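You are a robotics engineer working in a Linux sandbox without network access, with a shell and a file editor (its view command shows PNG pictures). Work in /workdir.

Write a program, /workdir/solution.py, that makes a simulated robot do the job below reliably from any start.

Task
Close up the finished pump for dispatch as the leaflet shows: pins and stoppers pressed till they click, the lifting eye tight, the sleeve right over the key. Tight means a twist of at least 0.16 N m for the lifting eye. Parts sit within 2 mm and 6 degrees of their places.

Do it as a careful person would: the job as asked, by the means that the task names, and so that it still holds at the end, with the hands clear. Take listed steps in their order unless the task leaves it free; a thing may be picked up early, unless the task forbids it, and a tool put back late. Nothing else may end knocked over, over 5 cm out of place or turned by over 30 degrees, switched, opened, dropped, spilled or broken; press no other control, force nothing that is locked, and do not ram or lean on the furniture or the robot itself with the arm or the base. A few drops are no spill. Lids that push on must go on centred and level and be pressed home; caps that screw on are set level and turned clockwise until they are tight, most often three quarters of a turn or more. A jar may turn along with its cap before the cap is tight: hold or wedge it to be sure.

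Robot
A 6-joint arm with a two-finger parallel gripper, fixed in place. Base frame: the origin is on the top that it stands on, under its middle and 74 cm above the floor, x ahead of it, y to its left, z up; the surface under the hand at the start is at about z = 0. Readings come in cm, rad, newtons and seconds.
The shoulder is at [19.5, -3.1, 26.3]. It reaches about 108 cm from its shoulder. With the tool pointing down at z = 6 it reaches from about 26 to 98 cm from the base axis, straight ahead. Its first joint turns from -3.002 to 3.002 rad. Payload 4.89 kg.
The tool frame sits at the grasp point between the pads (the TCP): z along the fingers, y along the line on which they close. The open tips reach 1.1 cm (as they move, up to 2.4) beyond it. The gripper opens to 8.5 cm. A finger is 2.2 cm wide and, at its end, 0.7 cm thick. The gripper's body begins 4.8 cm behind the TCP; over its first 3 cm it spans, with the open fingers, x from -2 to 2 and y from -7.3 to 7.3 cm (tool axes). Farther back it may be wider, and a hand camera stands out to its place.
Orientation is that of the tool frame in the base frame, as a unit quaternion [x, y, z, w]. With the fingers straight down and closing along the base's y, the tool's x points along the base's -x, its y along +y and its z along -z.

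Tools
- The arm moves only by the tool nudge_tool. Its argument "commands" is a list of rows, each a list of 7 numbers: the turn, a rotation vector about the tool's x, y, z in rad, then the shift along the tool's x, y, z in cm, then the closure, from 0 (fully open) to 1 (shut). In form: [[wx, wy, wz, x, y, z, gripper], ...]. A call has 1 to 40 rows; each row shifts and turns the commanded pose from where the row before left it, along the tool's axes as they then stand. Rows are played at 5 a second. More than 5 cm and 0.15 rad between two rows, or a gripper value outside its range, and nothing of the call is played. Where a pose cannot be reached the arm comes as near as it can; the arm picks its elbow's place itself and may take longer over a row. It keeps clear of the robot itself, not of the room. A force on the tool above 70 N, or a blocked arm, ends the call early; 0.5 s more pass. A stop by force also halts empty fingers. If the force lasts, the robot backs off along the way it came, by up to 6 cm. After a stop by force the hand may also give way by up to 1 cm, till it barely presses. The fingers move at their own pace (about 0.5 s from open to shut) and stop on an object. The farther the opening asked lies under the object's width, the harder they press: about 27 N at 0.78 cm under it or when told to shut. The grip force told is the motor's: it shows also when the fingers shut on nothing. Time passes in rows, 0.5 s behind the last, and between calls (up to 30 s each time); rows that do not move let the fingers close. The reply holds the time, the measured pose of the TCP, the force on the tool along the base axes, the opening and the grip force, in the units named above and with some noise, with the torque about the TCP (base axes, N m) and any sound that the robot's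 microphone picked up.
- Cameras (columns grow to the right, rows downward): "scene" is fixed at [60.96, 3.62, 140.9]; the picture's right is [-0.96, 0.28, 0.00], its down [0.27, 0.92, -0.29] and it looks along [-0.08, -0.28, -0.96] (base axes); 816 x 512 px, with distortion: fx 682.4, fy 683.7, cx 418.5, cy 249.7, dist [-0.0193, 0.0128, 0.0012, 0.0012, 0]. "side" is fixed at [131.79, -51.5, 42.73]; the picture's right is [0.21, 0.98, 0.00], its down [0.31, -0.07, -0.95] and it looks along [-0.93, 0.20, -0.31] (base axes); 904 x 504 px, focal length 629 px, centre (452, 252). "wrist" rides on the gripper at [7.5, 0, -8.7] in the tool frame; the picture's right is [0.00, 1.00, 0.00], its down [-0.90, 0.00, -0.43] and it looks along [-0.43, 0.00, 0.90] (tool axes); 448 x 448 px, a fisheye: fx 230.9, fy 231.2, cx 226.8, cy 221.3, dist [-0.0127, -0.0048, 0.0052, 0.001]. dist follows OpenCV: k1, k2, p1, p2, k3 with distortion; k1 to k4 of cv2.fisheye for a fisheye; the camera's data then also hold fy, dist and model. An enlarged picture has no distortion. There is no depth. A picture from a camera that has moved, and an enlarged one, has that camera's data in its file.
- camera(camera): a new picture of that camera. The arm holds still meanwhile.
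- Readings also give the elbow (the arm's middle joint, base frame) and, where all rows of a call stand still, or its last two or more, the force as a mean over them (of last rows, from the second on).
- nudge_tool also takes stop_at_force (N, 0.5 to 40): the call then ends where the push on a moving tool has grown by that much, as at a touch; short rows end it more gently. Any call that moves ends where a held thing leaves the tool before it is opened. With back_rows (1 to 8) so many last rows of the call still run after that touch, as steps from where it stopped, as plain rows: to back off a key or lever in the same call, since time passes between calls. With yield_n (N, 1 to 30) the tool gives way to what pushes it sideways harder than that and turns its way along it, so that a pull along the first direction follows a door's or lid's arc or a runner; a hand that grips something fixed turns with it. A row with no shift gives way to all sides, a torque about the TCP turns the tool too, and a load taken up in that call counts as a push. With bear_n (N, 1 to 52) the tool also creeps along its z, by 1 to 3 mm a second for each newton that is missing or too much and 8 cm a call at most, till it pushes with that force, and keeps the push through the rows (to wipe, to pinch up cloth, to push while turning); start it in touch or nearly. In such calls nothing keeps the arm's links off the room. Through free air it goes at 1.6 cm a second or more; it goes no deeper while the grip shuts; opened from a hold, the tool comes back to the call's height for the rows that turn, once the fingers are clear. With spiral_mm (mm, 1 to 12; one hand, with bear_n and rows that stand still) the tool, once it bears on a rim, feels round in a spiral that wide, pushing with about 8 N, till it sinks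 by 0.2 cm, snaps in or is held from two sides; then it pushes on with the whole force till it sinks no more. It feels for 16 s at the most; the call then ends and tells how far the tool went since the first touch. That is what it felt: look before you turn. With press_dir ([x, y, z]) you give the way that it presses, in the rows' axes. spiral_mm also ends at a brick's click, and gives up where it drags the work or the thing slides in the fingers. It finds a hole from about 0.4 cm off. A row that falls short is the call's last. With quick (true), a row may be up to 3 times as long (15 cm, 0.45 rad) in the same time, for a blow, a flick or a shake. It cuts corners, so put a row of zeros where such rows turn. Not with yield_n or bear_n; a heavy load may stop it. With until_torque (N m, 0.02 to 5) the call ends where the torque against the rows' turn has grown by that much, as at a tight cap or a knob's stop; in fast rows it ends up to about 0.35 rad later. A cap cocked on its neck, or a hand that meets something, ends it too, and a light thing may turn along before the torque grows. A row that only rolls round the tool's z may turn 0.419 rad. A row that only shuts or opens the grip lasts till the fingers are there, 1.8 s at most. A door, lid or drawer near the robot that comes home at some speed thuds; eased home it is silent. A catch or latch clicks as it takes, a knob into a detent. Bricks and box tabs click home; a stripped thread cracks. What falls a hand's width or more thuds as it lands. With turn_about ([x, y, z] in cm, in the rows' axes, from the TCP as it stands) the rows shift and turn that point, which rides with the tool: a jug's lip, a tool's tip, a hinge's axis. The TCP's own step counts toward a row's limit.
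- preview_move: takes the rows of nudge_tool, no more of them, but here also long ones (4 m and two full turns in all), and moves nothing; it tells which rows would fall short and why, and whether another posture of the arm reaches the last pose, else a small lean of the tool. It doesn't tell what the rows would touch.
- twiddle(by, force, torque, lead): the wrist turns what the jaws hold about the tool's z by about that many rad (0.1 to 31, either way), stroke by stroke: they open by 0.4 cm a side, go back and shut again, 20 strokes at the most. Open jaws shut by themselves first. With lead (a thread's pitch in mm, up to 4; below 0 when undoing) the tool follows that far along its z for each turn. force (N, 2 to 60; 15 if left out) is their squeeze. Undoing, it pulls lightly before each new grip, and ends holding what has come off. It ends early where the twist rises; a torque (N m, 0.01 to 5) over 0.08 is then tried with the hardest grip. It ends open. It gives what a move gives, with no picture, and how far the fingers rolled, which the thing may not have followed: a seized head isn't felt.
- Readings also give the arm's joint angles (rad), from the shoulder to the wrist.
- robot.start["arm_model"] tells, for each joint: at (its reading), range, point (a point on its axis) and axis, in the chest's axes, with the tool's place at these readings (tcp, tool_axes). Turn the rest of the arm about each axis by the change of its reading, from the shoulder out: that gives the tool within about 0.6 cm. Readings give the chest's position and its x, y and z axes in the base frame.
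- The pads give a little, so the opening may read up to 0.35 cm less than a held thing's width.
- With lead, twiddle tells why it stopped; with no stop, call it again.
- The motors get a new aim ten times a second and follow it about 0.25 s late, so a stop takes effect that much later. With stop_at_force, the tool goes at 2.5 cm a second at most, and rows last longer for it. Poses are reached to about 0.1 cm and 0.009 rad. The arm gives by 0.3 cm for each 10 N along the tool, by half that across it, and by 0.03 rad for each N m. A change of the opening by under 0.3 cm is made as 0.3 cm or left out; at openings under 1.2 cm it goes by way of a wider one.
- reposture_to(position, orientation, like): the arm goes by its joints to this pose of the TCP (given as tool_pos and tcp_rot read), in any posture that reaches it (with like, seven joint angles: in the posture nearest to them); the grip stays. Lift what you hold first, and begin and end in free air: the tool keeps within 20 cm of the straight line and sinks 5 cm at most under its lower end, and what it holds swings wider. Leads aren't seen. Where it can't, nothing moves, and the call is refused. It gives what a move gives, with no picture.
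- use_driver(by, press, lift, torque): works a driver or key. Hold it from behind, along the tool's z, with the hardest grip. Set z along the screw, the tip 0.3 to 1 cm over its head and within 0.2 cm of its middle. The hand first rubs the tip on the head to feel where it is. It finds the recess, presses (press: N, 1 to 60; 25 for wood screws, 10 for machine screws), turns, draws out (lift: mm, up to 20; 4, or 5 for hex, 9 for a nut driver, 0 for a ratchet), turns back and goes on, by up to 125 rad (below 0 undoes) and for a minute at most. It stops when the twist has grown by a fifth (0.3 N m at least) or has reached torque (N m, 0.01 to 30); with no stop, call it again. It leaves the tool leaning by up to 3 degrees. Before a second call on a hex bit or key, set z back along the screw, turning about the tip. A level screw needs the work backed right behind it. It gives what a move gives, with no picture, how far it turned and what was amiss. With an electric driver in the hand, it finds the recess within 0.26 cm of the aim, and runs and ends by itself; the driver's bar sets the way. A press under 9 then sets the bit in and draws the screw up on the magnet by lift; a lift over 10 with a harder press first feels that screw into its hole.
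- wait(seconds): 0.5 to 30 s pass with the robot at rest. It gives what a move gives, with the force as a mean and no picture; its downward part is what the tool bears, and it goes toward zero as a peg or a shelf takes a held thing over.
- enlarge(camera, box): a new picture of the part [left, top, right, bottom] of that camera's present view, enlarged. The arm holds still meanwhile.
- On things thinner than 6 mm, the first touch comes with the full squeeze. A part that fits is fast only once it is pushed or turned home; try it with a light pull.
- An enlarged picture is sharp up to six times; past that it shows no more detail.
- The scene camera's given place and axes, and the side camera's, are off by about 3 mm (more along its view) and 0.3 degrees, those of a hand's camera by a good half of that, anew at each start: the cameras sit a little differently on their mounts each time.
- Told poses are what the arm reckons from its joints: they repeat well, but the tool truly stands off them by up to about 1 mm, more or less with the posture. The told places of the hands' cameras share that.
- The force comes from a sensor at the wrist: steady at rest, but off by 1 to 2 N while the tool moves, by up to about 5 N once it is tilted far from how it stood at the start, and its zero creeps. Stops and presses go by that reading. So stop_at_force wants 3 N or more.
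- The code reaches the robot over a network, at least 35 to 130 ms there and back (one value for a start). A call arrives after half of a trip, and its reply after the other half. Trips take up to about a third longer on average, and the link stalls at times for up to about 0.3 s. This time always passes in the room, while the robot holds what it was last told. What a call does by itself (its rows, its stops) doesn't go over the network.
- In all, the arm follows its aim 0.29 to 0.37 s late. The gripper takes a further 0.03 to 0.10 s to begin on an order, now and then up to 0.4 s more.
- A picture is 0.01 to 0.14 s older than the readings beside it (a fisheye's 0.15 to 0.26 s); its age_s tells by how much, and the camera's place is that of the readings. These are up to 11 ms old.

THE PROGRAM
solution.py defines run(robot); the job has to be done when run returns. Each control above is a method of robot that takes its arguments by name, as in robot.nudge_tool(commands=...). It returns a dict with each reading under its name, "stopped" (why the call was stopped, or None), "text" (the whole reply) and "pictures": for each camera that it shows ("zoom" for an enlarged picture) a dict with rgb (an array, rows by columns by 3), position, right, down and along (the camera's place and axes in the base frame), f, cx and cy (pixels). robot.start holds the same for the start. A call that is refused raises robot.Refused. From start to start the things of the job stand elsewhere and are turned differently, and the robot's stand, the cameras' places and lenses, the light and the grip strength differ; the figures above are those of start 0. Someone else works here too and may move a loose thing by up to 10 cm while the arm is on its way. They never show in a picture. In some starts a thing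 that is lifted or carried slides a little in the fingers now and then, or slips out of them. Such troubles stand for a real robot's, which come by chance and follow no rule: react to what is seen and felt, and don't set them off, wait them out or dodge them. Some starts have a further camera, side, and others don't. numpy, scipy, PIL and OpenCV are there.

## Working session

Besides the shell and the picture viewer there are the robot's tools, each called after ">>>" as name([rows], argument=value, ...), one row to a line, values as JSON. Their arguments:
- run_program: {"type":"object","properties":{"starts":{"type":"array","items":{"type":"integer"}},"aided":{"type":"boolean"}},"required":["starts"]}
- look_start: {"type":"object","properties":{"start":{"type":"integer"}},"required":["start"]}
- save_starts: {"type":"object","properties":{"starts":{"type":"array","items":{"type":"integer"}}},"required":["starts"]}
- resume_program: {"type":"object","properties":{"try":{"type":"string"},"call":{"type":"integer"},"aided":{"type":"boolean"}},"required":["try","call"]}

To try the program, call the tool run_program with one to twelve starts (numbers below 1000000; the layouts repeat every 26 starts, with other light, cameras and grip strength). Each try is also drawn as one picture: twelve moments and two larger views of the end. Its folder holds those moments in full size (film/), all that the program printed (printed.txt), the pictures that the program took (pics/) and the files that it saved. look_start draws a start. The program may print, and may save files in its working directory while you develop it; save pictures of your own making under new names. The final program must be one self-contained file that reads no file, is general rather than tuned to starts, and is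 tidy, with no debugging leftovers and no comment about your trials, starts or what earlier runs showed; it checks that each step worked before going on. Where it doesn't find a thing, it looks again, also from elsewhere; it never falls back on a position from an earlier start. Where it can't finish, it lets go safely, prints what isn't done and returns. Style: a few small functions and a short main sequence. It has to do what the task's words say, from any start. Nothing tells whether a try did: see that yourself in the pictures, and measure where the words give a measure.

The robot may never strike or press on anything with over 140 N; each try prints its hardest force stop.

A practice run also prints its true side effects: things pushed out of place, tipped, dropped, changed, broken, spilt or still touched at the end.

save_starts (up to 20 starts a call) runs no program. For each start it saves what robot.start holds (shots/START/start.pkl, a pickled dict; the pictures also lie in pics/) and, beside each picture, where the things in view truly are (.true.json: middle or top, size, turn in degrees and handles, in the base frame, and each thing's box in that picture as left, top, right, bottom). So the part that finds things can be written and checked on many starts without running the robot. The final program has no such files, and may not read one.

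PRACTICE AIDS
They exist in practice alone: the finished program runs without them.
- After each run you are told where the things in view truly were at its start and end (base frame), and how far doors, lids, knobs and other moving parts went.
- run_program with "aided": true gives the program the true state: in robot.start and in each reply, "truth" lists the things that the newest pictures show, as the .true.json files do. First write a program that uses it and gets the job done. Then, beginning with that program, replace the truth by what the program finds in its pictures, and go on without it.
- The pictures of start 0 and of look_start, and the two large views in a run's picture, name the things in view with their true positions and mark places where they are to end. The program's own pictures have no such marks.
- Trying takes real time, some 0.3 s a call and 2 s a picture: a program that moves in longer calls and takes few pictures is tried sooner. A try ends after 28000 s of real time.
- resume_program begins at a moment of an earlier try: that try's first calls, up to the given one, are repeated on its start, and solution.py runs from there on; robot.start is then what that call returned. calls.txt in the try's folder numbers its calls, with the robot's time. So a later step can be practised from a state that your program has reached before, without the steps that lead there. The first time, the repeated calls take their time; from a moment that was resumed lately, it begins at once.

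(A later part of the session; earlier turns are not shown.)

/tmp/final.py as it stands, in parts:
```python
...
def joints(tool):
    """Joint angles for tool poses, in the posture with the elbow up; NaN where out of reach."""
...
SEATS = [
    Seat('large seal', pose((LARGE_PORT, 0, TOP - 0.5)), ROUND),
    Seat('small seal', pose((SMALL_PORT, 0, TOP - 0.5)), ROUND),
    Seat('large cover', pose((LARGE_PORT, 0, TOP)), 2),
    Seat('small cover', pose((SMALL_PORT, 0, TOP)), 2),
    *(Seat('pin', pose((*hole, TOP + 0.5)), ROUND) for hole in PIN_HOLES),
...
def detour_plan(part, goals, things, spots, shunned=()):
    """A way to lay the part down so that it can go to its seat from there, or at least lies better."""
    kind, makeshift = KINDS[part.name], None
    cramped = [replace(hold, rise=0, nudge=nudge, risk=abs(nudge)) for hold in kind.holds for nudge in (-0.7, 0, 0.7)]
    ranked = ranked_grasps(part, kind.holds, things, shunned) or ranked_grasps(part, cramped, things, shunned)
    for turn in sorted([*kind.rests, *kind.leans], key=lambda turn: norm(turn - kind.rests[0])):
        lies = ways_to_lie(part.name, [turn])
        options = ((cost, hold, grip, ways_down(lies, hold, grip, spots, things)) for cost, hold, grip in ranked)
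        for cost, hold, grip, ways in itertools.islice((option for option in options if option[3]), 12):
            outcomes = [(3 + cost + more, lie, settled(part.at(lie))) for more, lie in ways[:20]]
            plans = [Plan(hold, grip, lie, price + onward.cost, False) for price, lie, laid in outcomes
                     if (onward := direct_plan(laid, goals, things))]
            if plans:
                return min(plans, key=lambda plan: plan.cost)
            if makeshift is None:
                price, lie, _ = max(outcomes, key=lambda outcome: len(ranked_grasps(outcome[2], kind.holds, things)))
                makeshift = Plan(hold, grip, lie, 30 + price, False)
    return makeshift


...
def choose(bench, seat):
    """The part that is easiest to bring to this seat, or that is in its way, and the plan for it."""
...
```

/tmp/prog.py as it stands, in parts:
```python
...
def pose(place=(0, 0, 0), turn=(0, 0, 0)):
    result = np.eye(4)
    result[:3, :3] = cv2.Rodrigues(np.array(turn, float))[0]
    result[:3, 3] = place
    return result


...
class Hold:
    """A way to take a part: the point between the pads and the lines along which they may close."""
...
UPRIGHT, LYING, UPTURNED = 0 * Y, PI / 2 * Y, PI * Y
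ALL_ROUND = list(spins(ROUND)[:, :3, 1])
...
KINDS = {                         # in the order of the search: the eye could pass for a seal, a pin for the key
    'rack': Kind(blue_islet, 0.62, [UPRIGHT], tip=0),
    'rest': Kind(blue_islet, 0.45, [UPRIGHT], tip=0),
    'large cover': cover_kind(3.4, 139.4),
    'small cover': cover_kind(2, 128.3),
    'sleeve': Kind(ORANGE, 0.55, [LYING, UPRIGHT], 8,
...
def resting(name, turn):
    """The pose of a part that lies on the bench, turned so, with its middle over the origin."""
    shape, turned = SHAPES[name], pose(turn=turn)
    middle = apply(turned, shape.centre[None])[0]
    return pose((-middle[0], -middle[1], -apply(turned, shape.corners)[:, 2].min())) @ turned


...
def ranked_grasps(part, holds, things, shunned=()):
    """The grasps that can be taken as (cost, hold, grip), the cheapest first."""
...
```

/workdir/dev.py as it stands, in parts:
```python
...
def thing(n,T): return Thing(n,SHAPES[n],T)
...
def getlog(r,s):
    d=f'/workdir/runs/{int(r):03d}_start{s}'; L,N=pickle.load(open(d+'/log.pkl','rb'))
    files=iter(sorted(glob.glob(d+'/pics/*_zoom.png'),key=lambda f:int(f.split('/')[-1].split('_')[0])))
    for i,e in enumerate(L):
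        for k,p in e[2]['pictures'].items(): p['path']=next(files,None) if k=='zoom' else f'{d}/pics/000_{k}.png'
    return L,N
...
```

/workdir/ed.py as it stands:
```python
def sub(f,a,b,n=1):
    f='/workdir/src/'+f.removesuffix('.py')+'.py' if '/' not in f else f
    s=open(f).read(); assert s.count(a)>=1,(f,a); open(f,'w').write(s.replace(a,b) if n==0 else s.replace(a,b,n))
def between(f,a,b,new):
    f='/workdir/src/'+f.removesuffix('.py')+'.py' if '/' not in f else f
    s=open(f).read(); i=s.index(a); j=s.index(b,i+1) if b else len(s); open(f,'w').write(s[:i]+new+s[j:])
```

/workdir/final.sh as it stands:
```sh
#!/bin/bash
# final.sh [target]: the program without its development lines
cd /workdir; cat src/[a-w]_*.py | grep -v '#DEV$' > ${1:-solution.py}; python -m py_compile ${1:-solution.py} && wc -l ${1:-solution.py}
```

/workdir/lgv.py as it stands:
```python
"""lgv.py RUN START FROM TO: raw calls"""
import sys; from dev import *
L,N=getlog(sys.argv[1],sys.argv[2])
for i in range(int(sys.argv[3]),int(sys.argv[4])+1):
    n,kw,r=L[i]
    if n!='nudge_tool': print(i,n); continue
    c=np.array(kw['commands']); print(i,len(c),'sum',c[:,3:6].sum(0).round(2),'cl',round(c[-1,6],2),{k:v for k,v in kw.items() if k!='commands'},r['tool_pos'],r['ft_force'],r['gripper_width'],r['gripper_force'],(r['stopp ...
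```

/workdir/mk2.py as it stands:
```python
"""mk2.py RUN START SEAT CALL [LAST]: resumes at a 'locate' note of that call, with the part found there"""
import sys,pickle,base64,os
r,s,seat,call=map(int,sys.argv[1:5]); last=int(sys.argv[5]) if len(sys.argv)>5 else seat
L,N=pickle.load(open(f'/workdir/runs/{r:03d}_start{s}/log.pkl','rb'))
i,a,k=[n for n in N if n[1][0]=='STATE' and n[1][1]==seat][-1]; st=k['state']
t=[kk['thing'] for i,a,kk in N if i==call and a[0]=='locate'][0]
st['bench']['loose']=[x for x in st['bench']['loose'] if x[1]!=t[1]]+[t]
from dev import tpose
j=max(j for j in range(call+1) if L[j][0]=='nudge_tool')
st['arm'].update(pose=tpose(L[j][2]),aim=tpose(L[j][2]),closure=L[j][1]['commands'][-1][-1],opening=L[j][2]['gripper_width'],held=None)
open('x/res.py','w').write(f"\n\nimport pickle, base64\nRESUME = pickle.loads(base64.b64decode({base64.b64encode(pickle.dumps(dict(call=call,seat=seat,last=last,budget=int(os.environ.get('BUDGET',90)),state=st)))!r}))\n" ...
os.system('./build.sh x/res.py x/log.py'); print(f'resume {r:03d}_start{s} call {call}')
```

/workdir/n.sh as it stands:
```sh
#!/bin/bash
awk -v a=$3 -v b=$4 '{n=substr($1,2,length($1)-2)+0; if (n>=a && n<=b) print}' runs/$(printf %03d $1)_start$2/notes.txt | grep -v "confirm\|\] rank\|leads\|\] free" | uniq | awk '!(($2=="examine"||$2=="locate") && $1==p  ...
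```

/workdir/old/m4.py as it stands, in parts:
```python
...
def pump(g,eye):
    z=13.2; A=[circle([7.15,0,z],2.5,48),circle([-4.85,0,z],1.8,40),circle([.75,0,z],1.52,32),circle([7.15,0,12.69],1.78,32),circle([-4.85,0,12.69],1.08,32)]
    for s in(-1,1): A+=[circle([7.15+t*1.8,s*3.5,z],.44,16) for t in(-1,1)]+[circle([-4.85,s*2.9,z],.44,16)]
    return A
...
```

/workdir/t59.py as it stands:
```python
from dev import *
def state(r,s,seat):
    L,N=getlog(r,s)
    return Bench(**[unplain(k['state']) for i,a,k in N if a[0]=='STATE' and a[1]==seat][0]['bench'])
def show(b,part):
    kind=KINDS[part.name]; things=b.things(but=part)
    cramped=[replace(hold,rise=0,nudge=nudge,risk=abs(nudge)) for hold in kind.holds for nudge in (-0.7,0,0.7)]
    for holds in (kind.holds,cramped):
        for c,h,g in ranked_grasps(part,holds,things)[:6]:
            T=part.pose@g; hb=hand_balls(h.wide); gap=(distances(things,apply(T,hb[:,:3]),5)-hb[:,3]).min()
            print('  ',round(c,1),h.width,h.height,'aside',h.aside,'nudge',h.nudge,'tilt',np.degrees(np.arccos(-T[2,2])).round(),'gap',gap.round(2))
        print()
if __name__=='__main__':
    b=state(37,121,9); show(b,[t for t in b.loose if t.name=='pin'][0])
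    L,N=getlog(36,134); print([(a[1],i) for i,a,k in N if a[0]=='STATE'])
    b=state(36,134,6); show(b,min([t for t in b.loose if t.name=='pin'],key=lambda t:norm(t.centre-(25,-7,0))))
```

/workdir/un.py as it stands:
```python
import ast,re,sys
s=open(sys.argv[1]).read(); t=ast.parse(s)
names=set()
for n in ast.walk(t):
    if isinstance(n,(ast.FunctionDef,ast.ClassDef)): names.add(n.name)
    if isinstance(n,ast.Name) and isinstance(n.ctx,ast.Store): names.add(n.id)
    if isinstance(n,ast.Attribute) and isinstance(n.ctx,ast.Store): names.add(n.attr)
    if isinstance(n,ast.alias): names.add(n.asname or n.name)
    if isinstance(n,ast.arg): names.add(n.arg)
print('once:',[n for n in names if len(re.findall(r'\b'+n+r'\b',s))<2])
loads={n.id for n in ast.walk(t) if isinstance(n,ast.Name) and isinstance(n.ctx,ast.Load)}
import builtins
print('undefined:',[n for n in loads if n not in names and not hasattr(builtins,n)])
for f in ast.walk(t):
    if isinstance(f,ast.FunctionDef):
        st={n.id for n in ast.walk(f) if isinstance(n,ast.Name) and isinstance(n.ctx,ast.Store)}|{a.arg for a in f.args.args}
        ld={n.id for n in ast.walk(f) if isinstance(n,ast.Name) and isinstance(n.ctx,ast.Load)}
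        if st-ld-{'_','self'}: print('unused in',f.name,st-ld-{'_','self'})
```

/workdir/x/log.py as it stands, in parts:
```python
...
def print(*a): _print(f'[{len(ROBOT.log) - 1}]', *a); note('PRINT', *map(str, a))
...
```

```bash
cd /workdir && export OPENBLAS_NUM_THREADS=1 && cat > t60.py <<'E'
from t59 import *
b=state(37,115,7); b.loose=[t for t in b.loose if t.name!='pin']
kind=KINDS['pin']
def lying(x,y,ang):
    return thing('pin',b.pump.pose@pose((x,y,0),math.radians(ang)*Z)@resting('pin',LYING))
base=list(kind.holds)
shank=[Hold(-1.2,ALL_ROUND,0.75,0.3,firm=False)]
def cr(holds,asides,nudges=(-0.7,0,0.7)): return [replace(h,rise=0,nudge=n,aside=a,risk=abs(n)) for h in holds for n in nudges for a in asides]
sets={'now':cr(base,[0]),'aside':cr(base,[0,-0.35]),'shank':cr(base+shank,[0]),'both':cr(base+shank,[0,-0.35])}
things=b.things()
for y in (3.0,3.4,3.75,4.2,4.6):
    for name,holds in sets.items():
        row=[]
        for ang in (0,30,69,90,-30,-69,-90):
            r=ranked_grasps(lying(4.0,y,ang),holds,things); row.append(f'{r[0][0]:5.1f}' if r else '    -')
        print(y,f'{name:6}',*row,flush=True)
E
time timeout 500 python t60.py
```

```text
3.0 now        -     -     -     -     -     -     -
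3.0 aside      -     -     -     -     -     -     -
3.0 shank      -     -     -     -     -     -     -
3.0 both       -     -     -     -     -     -     -
3.4 now        -     -     -     -     -     -     -
3.4 aside      -     -     -     -     -     -     -
3.4 shank      -     -     -     -     -     -     -
3.4 both       -     -     -     -     -     -     -
3.75 now        -     -     -     -     -     -     -
3.75 aside      -     -     -     -     -     -     -
3.75 shank      -     -     -     -     -     -     -
3.75 both       -     -     -     -     -     -     -
4.2 now        -     -     -     -     -     -     -
4.2 aside      -     -     -     -     -     -     -
4.2 shank      -     -     -     -     -     -     -
4.2 both       -     -     -     -     -     -     -
4.6 now        -     -     -     -     -     -     -
4.6 aside      -     -     -  14.6     -     -     -
4.6 shank      -     -     -     -     -     -     -
4.6 both       -     -     -  14.6     -     -     -
real	1m32.825s
user	1m31.806s
sys	0m0.082s
```

```bash
cd /workdir && export OPENBLAS_NUM_THREADS=1 && python - <<'E'
from ed import *
between('g_plan',"    cramped = [replace(hold, rise=0","    for turn in sorted([*kind.rests","""    ranked = ranked_grasps(part, kind.holds, things, shunned)
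    if not ranked or ranked[0][0] > 5:
        cramped = [replace(hold, rise=0, nudge=nudge, risk=hold.risk + 2 + abs(nudge))
                   for hold in kind.holds for nudge in (-0.7, 0, 0.7)]
        ranked = sorted(ranked + ranked_grasps(part, cramped, things, shunned), key=lambda grasp: grasp[0])
""")
E
grep -v "^t=\|^st\['bench'\]" mk2.py > mk3.py
cat > t61.py <<'E'
from t59 import *
for r,s,seat in ((37,121,9),(36,134,12),(36,133,12),(36,132,12),(37,114,12),(37,118,12)):
    b=state(r,s,seat); t=time.time(); part,p=choose(b,SEATS[seat]); T=part.pose@p.grip
    old=[a for i,a,k in getlog(r,s)[1] if a[0]=='PLAN' and a[1]==SEATS[seat].name]
    print(s,round(p.cost,1),p.hold.width,p.hold.aside,p.hold.nudge,p.hold.rise,np.degrees(np.arccos(-T[2,2])).round(),joints(T)[0,2].round(2),round(time.time()-t),'old',round(old[-1 if seat==9 else 0][2],1))
E
python t61.py; ./final.sh /tmp/final.py; awk 'length>120' /tmp/final.py; python mk3.py 37 121 9 284
```

```text
121 11.6 2.85 0.0 -0.7 0 15.0 0.63 9 old 12.9
134 16.8 5.3 0.0 0.0 3.0 45.0 2.62 2 old 16.8
133 5.5 3.8 0.0 0.0 3.0 15.0 0.81 6 old 5.5
132 12.6 0.92 0.0 -0.7 0 30.0 2.46 4 old 14.8
114 2.9 3.8 0.0 0.0 3.0 30.0 0.99 0 old 2.9
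118 11.7 5.3 0.0 0.0 3.0 15.0 0.64 4 old 11.7
1933 /tmp/final.py
2031 solution.py
resume 037_start121 call 284
```

>>> resume_program(try="037_start121", call=284)

```text
start 121: the program ran to its end; ended at 850 s after 70 calls; force stops 0; side effects: none; picture: runs/038_start121/film.png
truly, at the start (base frame, cm): large port seal middle [37.4, -45.5, 1.7], turned -57.0 degrees; large port cover middle [21.8, -12.4, 1.5], turned -61.0 degrees; small port seal middle [40.9, -50.9, 1.7], turned -57.0 degrees; small port cover middle [22.7, -30.7, 1.5], turned -94.0 degrees; shaft key middle [43.6, -55.1, 1.9], turned -57.0 degrees; shaft sleeve middle [30.7, -6.1, 2.5], turned 55.0 degrees; push pin middle [54.2, -67.5, 1.9], turned -53.0 degrees; push pin middle [56.5, -70.6, 1.9], turned -53.0 degrees; push pin middle [58.7, -73.6, 1.9], turned -53.0 degrees; push pin middle [46.4, -61.1, 0.7], turned -130.0 degrees; push pin middle [65.9, -70.0, 0.7], turned 35.0 degrees; push pin middle [70.6, -76.7, 0.7], turned -152.0 degrees; dust stopper middle [71.8, -50.2, 1.1], turned 148.0 degrees; dust stopper middle [67.4, -55.4, 1.1], turned 146.0 degrees; lifting eye middle [68.9, -72.9, 0.9], turned 84.0 degrees; finished pump middle [46.3, -38.5, 6.6], turned -45.0 degrees
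truly, at the end (base frame, cm): large port seal middle [51.5, -43.6, 12.9], turned -178.0 degrees; large port cover middle [51.4, -43.6, 13.9], turned -45.0 degrees; small port seal middle [42.9, -35.2, 12.9], turned -3.0 degrees; small port cover middle [42.9, -35.1, 13.9], turned 135.0 degrees; shaft key middle [43.6, -55.1, 1.9], turned -57.0 degrees; shaft sleeve middle [30.7, -6.1, 2.5], turned 55.0 degrees; push pin middle [47.7, -44.8, 13.5], turned 15.0 degrees; push pin middle [52.6, -39.9, 13.5], turned -105.0 degrees; push pin middle [50.2, -47.4, 13.5], turned -60.0 degrees; push pin middle [55.2, -42.4, 13.5], turned -106.0 degrees; push pin middle [45.0, -33.1, 13.5], turned -75.0 degrees; push pin middle [40.9, -37.2, 13.5], turned -89.0 degrees; dust stopper middle [71.8, -50.2, 1.1], turned 148.0 degrees; dust stopper middle [67.4, -55.4, 1.1], turned 146.0 degrees; lifting eye middle [69.1, -73.0, 0.9], turned 84.0 degrees; finished pump middle [46.3, -38.5, 6.6], turned -45.0 degrees
[292] pin: the fingers missed the pin
calls 355 cpu 36
```

```bash
cd /workdir && export OPENBLAS_NUM_THREADS=1 && ./n.sh 38 121 284 360 150; python lgv.py 38 121 286 292 | cut -c1-170;  echo; ./n.sh 37 114 262 275 150; python lgv.py 37 114 266 270 | cut -c1-170; grep "SURVEY\|SCAN" runs/037_start114/notes.txt; echo; ./n.sh 37 117 150 190 170 | grep -v "\] pump"
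```

```text
[284] STATE 9 pin 1
[284] PLAN pin 11.56 False [ 65.85 -69.89   0.7 ] width 2.85 tilts [15.  5.]
[287] hover pin 0.77 [ 0.12 -0.08 -0.  ]  0.77 1.0
[290] gripped 3.81 0.3 2.85 [ 0.09  0.14 -0.48] False
[292] PRINT pin: the fingers missed the pin
[296] examine pin 0.08 0.01 [-0.03  0.08 -0.01  0.01  0.03  0.04 -0.01 -0.03] [-0.25 -0.18 -0.09] [0.02 0.02 0.01]
[310] locate pin 0.68 [ 65.93 -69.94   0.66] [ 0.58 -0.82  0.  ]
[310] SURVEY 0 lacks [] 21
[310] PLAN pin 11.48 False [ 65.93 -69.94   0.66] width 1.4 tilts [15. 15.]
[313] hover pin 0.58 [0.03 0.01 0.  ]  0.58 1.0
[317] gripped 1.41 26.6 1.4 [-0.03 -0.01 -0.03] True
[329] locate pin 0.7 [ 34.96 -18.71   0.67] [-0.87 -0.5   0.  ]
[329] PLAN pin 2.99 True [ 34.96 -18.71   0.67] width 1.4 tilts [60. 30.]
[332] hover pin 0.67 [-0.02 -0.11  0.  ]  0.67 1.0
[336] gripped 1.34 26.0 1.4 [-0.   -0.03 -0.04] True
[339] hand pin 0.66 [ 0.02 -0.06 -0.  ] [ 0.   -0.    0.01] slid 0.68 [-0.25 -0.07  0.35] [ 0.01 -0.02  0.01] 26.3
[339] pump [ 0.    0.07 -0.02]
[342] in [0.04 0.01 0.71] 0.79 [-2.8 -0.7  4.1] False False 26.6
[349] press -0.02 [ 0.  -0.5  1.2] True True 0.0
[354] examine pin 0.82 0.8 [0.82 0.82 0.51 0.51 0.39 0.33 0.31 0.31] [ 0.01 -0.04  0.01] [-0.  0.  0.]
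[354] STATE 10 stopper 37
286 9 sum [-1.87 -1.42  3.94] cl 0.56 {} [64.28, -69.63, 6.67] [-0.5, -0.6, -0.7] 3.81 0.1 
287 enlarge
288 2 sum [0.09 0.06 3.06] cl 0.56 {} [65.12, -69.51, 3.7] [-0.2, -1.0, 0.0] 3.81 0.0 
289 2 sum [ 0.04 -0.04 -0.03] cl 0.56 {} [65.14, -69.37, 3.76] [-0.4, -0.3, -0.1] 3.81 0.1 
290 7 sum [-0.03  0.09  1.01] cl 0.56 {'stop_at_force': 5} [65.39, -69.54, 3.26] [0.0, -0.8, -0.1] 3.81 0.3 stopped in row 7: the force on the tool changed by as much as 
291 1 sum [0. 0. 0.] cl 0.56 {} [65.38, -69.55, 3.26] [-0.1, -0.6, -0.7] 3.81 0.0 
292 2 sum [ 0. -0. -4.] cl 0.56 {} [64.38, -69.76, 7.12] [0.0, -0.8, 0.0] 3.81 0.1 

[264] hover pin 0.71 [ 0.12 -0.09  0.  ]  0.71 1.0
[267] gripped 2.85 38.2 2.85 [-0.02  0.03  0.03] True
[268] HEARD stopped in row 6: the held thing left the tool; the commanded pose is now the measured one
[270] PRINT pin: the pin does not come along
[274] examine pin 0.11 0.24 [ 0.1   0.07  0.11  0.    0.1  -0.08 -0.03 -0.01] [-0.06 -0.55  0.69] [-0.03 -0.09 -0.01]
266 10 sum [-0.01 -0.01  1.76] cl 0.56 {'stop_at_force': 5} [67.45, -14.44, 2.55] [-0.9, 0.4, 0.8] 3.81 0.0 
267 1 sum [0. 0. 0.] cl 0.79 {} [67.45, -14.44, 2.54] [-0.8, 0.2, 0.9] 2.85 38.2 
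268 10 sum [-0.   0.  -3.5] cl 0.79 {'stop_at_force': 18} [67.42, -14.43, 4.4] [0.0, 0.7, -0.1] 1.79 0.1 stopped in row 6: the held thing left the tool; the commanded pos
269 1 sum [0. 0. 0.] cl 0.56 {} [67.42, -14.44, 4.35] [-0.2, 0.5, 0.1] 3.81 0.0 
270 3 sum [-0.01 -0.01 -7.  ] cl 0.56 {} [67.43, -14.43, 11.4] [0.1, 0.4, -0.5] 3.81 0.1 
[70] SCAN 55 lacks ['eye'] 236
[109] SCAN 39 lacks ['eye'] 378
[113] SURVEY 98 lacks [] 396
[334] SCAN 36 lacks ['eye'] 597
[372] SCAN 38 lacks ['eye'] 736
[376] SURVEY 78 lacks [] 754

[151] hand large cover 0.68 [0.01 0.03 0.  ] [-0.   -0.    0.01] slid 0.75 [-0.02  0.04 -0.13] [-0.01  0.03  0.02] 30.7
[153] in [-0.06 -0.07  0.02] 0 [0.6 0.  4.1] False False 30.4
[154] in [-0.06 -0.07  0.01] 0 [-0.41  1.28  7.21] False False 30.9
[160] examine large cover 0.91 0.93 [0.91 0.91 0.63 0.49 0.41 0.48] [-0.03 -0.02  0.  ] [ 0.   -0.   -0.06]
[160] STATE 3 small cover 244
[160] PLAN small cover 0.55 True [ 22.31 -27.4    1.45] width 2 tilts [15. 15.]
[163] hover small cover 0.95 [ 0.   -0.02  0.  ]  0.95 1.0
[167] gripped 1.92 31.6 2 [ 0.03 -0.02  0.07] True
[170] hand small cover 0.61 [ 0.03 -0.04  0.01] [ 0.   -0.   -0.01] slid 0.76 [ 0.11 -0.03  0.32] [-0.   -0.03  0.  ] 31.6
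[173] in [-0.01  0.06  0.54] 0 [0.1 1.  0. ] True False 31.5
[174] SPIRAL ch: [-0.02, 0.19, 0.01]
[174] in [-0.11  0.12  0.47] 0 [ 0.48 -0.4   6.73] False False 32.1
[177] hand small cover 0.67 [0.01 0.02 0.  ] [ 0.   -0.01  0.  ] slid 0.74 [0.16 0.02 0.15] [-0.   -0.03  0.01] 31.4
[180] in [-0.03  0.04  0.46] 0 [1.1 0.3 1.5] True False 31.5
[181] SPIRAL  [0.0, 0.0, 1.0]]
[181] in [-0.01  0.12  0.44] 0 [2.4  1.86 7.7 ] True False 31.5
[184] hand small cover 0.7 [ 0.   -0.02  0.  ] [ 0.   -0.01 -0.  ] SLID 0.79 [ 0.12 -0.01  0.16] [ 0.   -0.02  0.  ] 31.6
[186] in [-0.02  0.02  0.84] 0 [ 0.3  0.1 -0.4] True False 31.8
[187] SPIRAL  [0.0, 0.0, 1.0]]
[187] in [-0.    0.24  0.31] 0 [0.   0.27 6.7 ] True False 31.8
[188] PRINT small cover: the small cover does not go in
```

```bash
cd /workdir && export OPENBLAS_NUM_THREADS=1 && rm -rf /tmp/src_c12 && cp -r src /tmp/src_c12 && ./final.sh && awk 'length>120' solution.py; python un.py solution.py; grep -n "DEV\|note(\|open(\|pickle\|truth" solution.py; grep -n "#" solution.py | grep -v "^[0-9]*:# ---" | sed 's/.*# //' | head -80
```

```text
1933 solution.py
once: []
undefined: ['trouble']
unused in detailed {'scale'}
unused in cue {'scale'}
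750:        self.note(robot.start)
753:    def note(self, reply):
772:        self.note(self.robot.nudge_tool(commands=commands, **options))
1195:    def is_open(self, place):
1202:        return (self.is_open(place)
1473:    guesses = [Thing(name, shape, pose(hit) @ resting(name, kind.rests[0])) for hit in hits if bench.is_open(hit)]
A part's frame lies in the face on which it is seated, with z pointing out of its seat.
the pump's upper faces
along its x
z runs along the shaft
the leaflet's leaning face
its props, and room that the hand has no use for
the body, and its ends within their bevels
the sleeve's open end
parts of the robot that hide things
their errors go together
how far a finger may nudge a neighbour aside, if it must
gaps to things, to the bench and to the arm
how far the arm gives for each newton
a part in the tool's frame, and how it is held
the last grasp that was aimed at
as the fingers shut on the part
the commanded pose
a ring's push is faint, and may be missed once
of that point, on the part's z
how far the pads reach down past that point
a cost for taking it so
false if it only serves to bring the part within better reach
true if the fingers come from the part's underside
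how far off the pads' middle the part lies, to spare a neighbour
how far the fingers shift the part along their line, out of a corner
how far the hand rises as it draws back; 0 under an overhang
what gives it away in a picture
the least match that counts as a sighting
turns in which it can lie on the bench, the handiest first
how often it looks the same in a turn about its z
(holder, place) where it may stand ready
how deep it goes into its seat
within this distance from home it has passed the seat's rim
how far sideways and outward it may stand and still be brought home
how high the seat's surroundings stand
how far from home it may be let go: least, most
the force with which the fingers set it in
turns in which it may be let go, to tip over into a handier rest
degrees by which it can be tipped before its looks repeat
in the order of the search: the eye could pass for a seal, a pin for the key
how far from level the fingers may close
how far before its seat a part is looked at
the tool in the part's frame
false if the part is only laid down for a better grasp
how far from the pump things are looked for
parts in their seats, in the pump's frame
places where the bench has borne something
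(match, thing) that the scene camera left in doubt
places where the scene camera is not to be trusted
grasps that went wrong
its grid looks much the same a column farther on
no mere corner
the bare keyway has the key's outline, but is light
these are felt home
nothing hides it
the wrist's angle at which the first stroke begins
it may have been taken for another part
```

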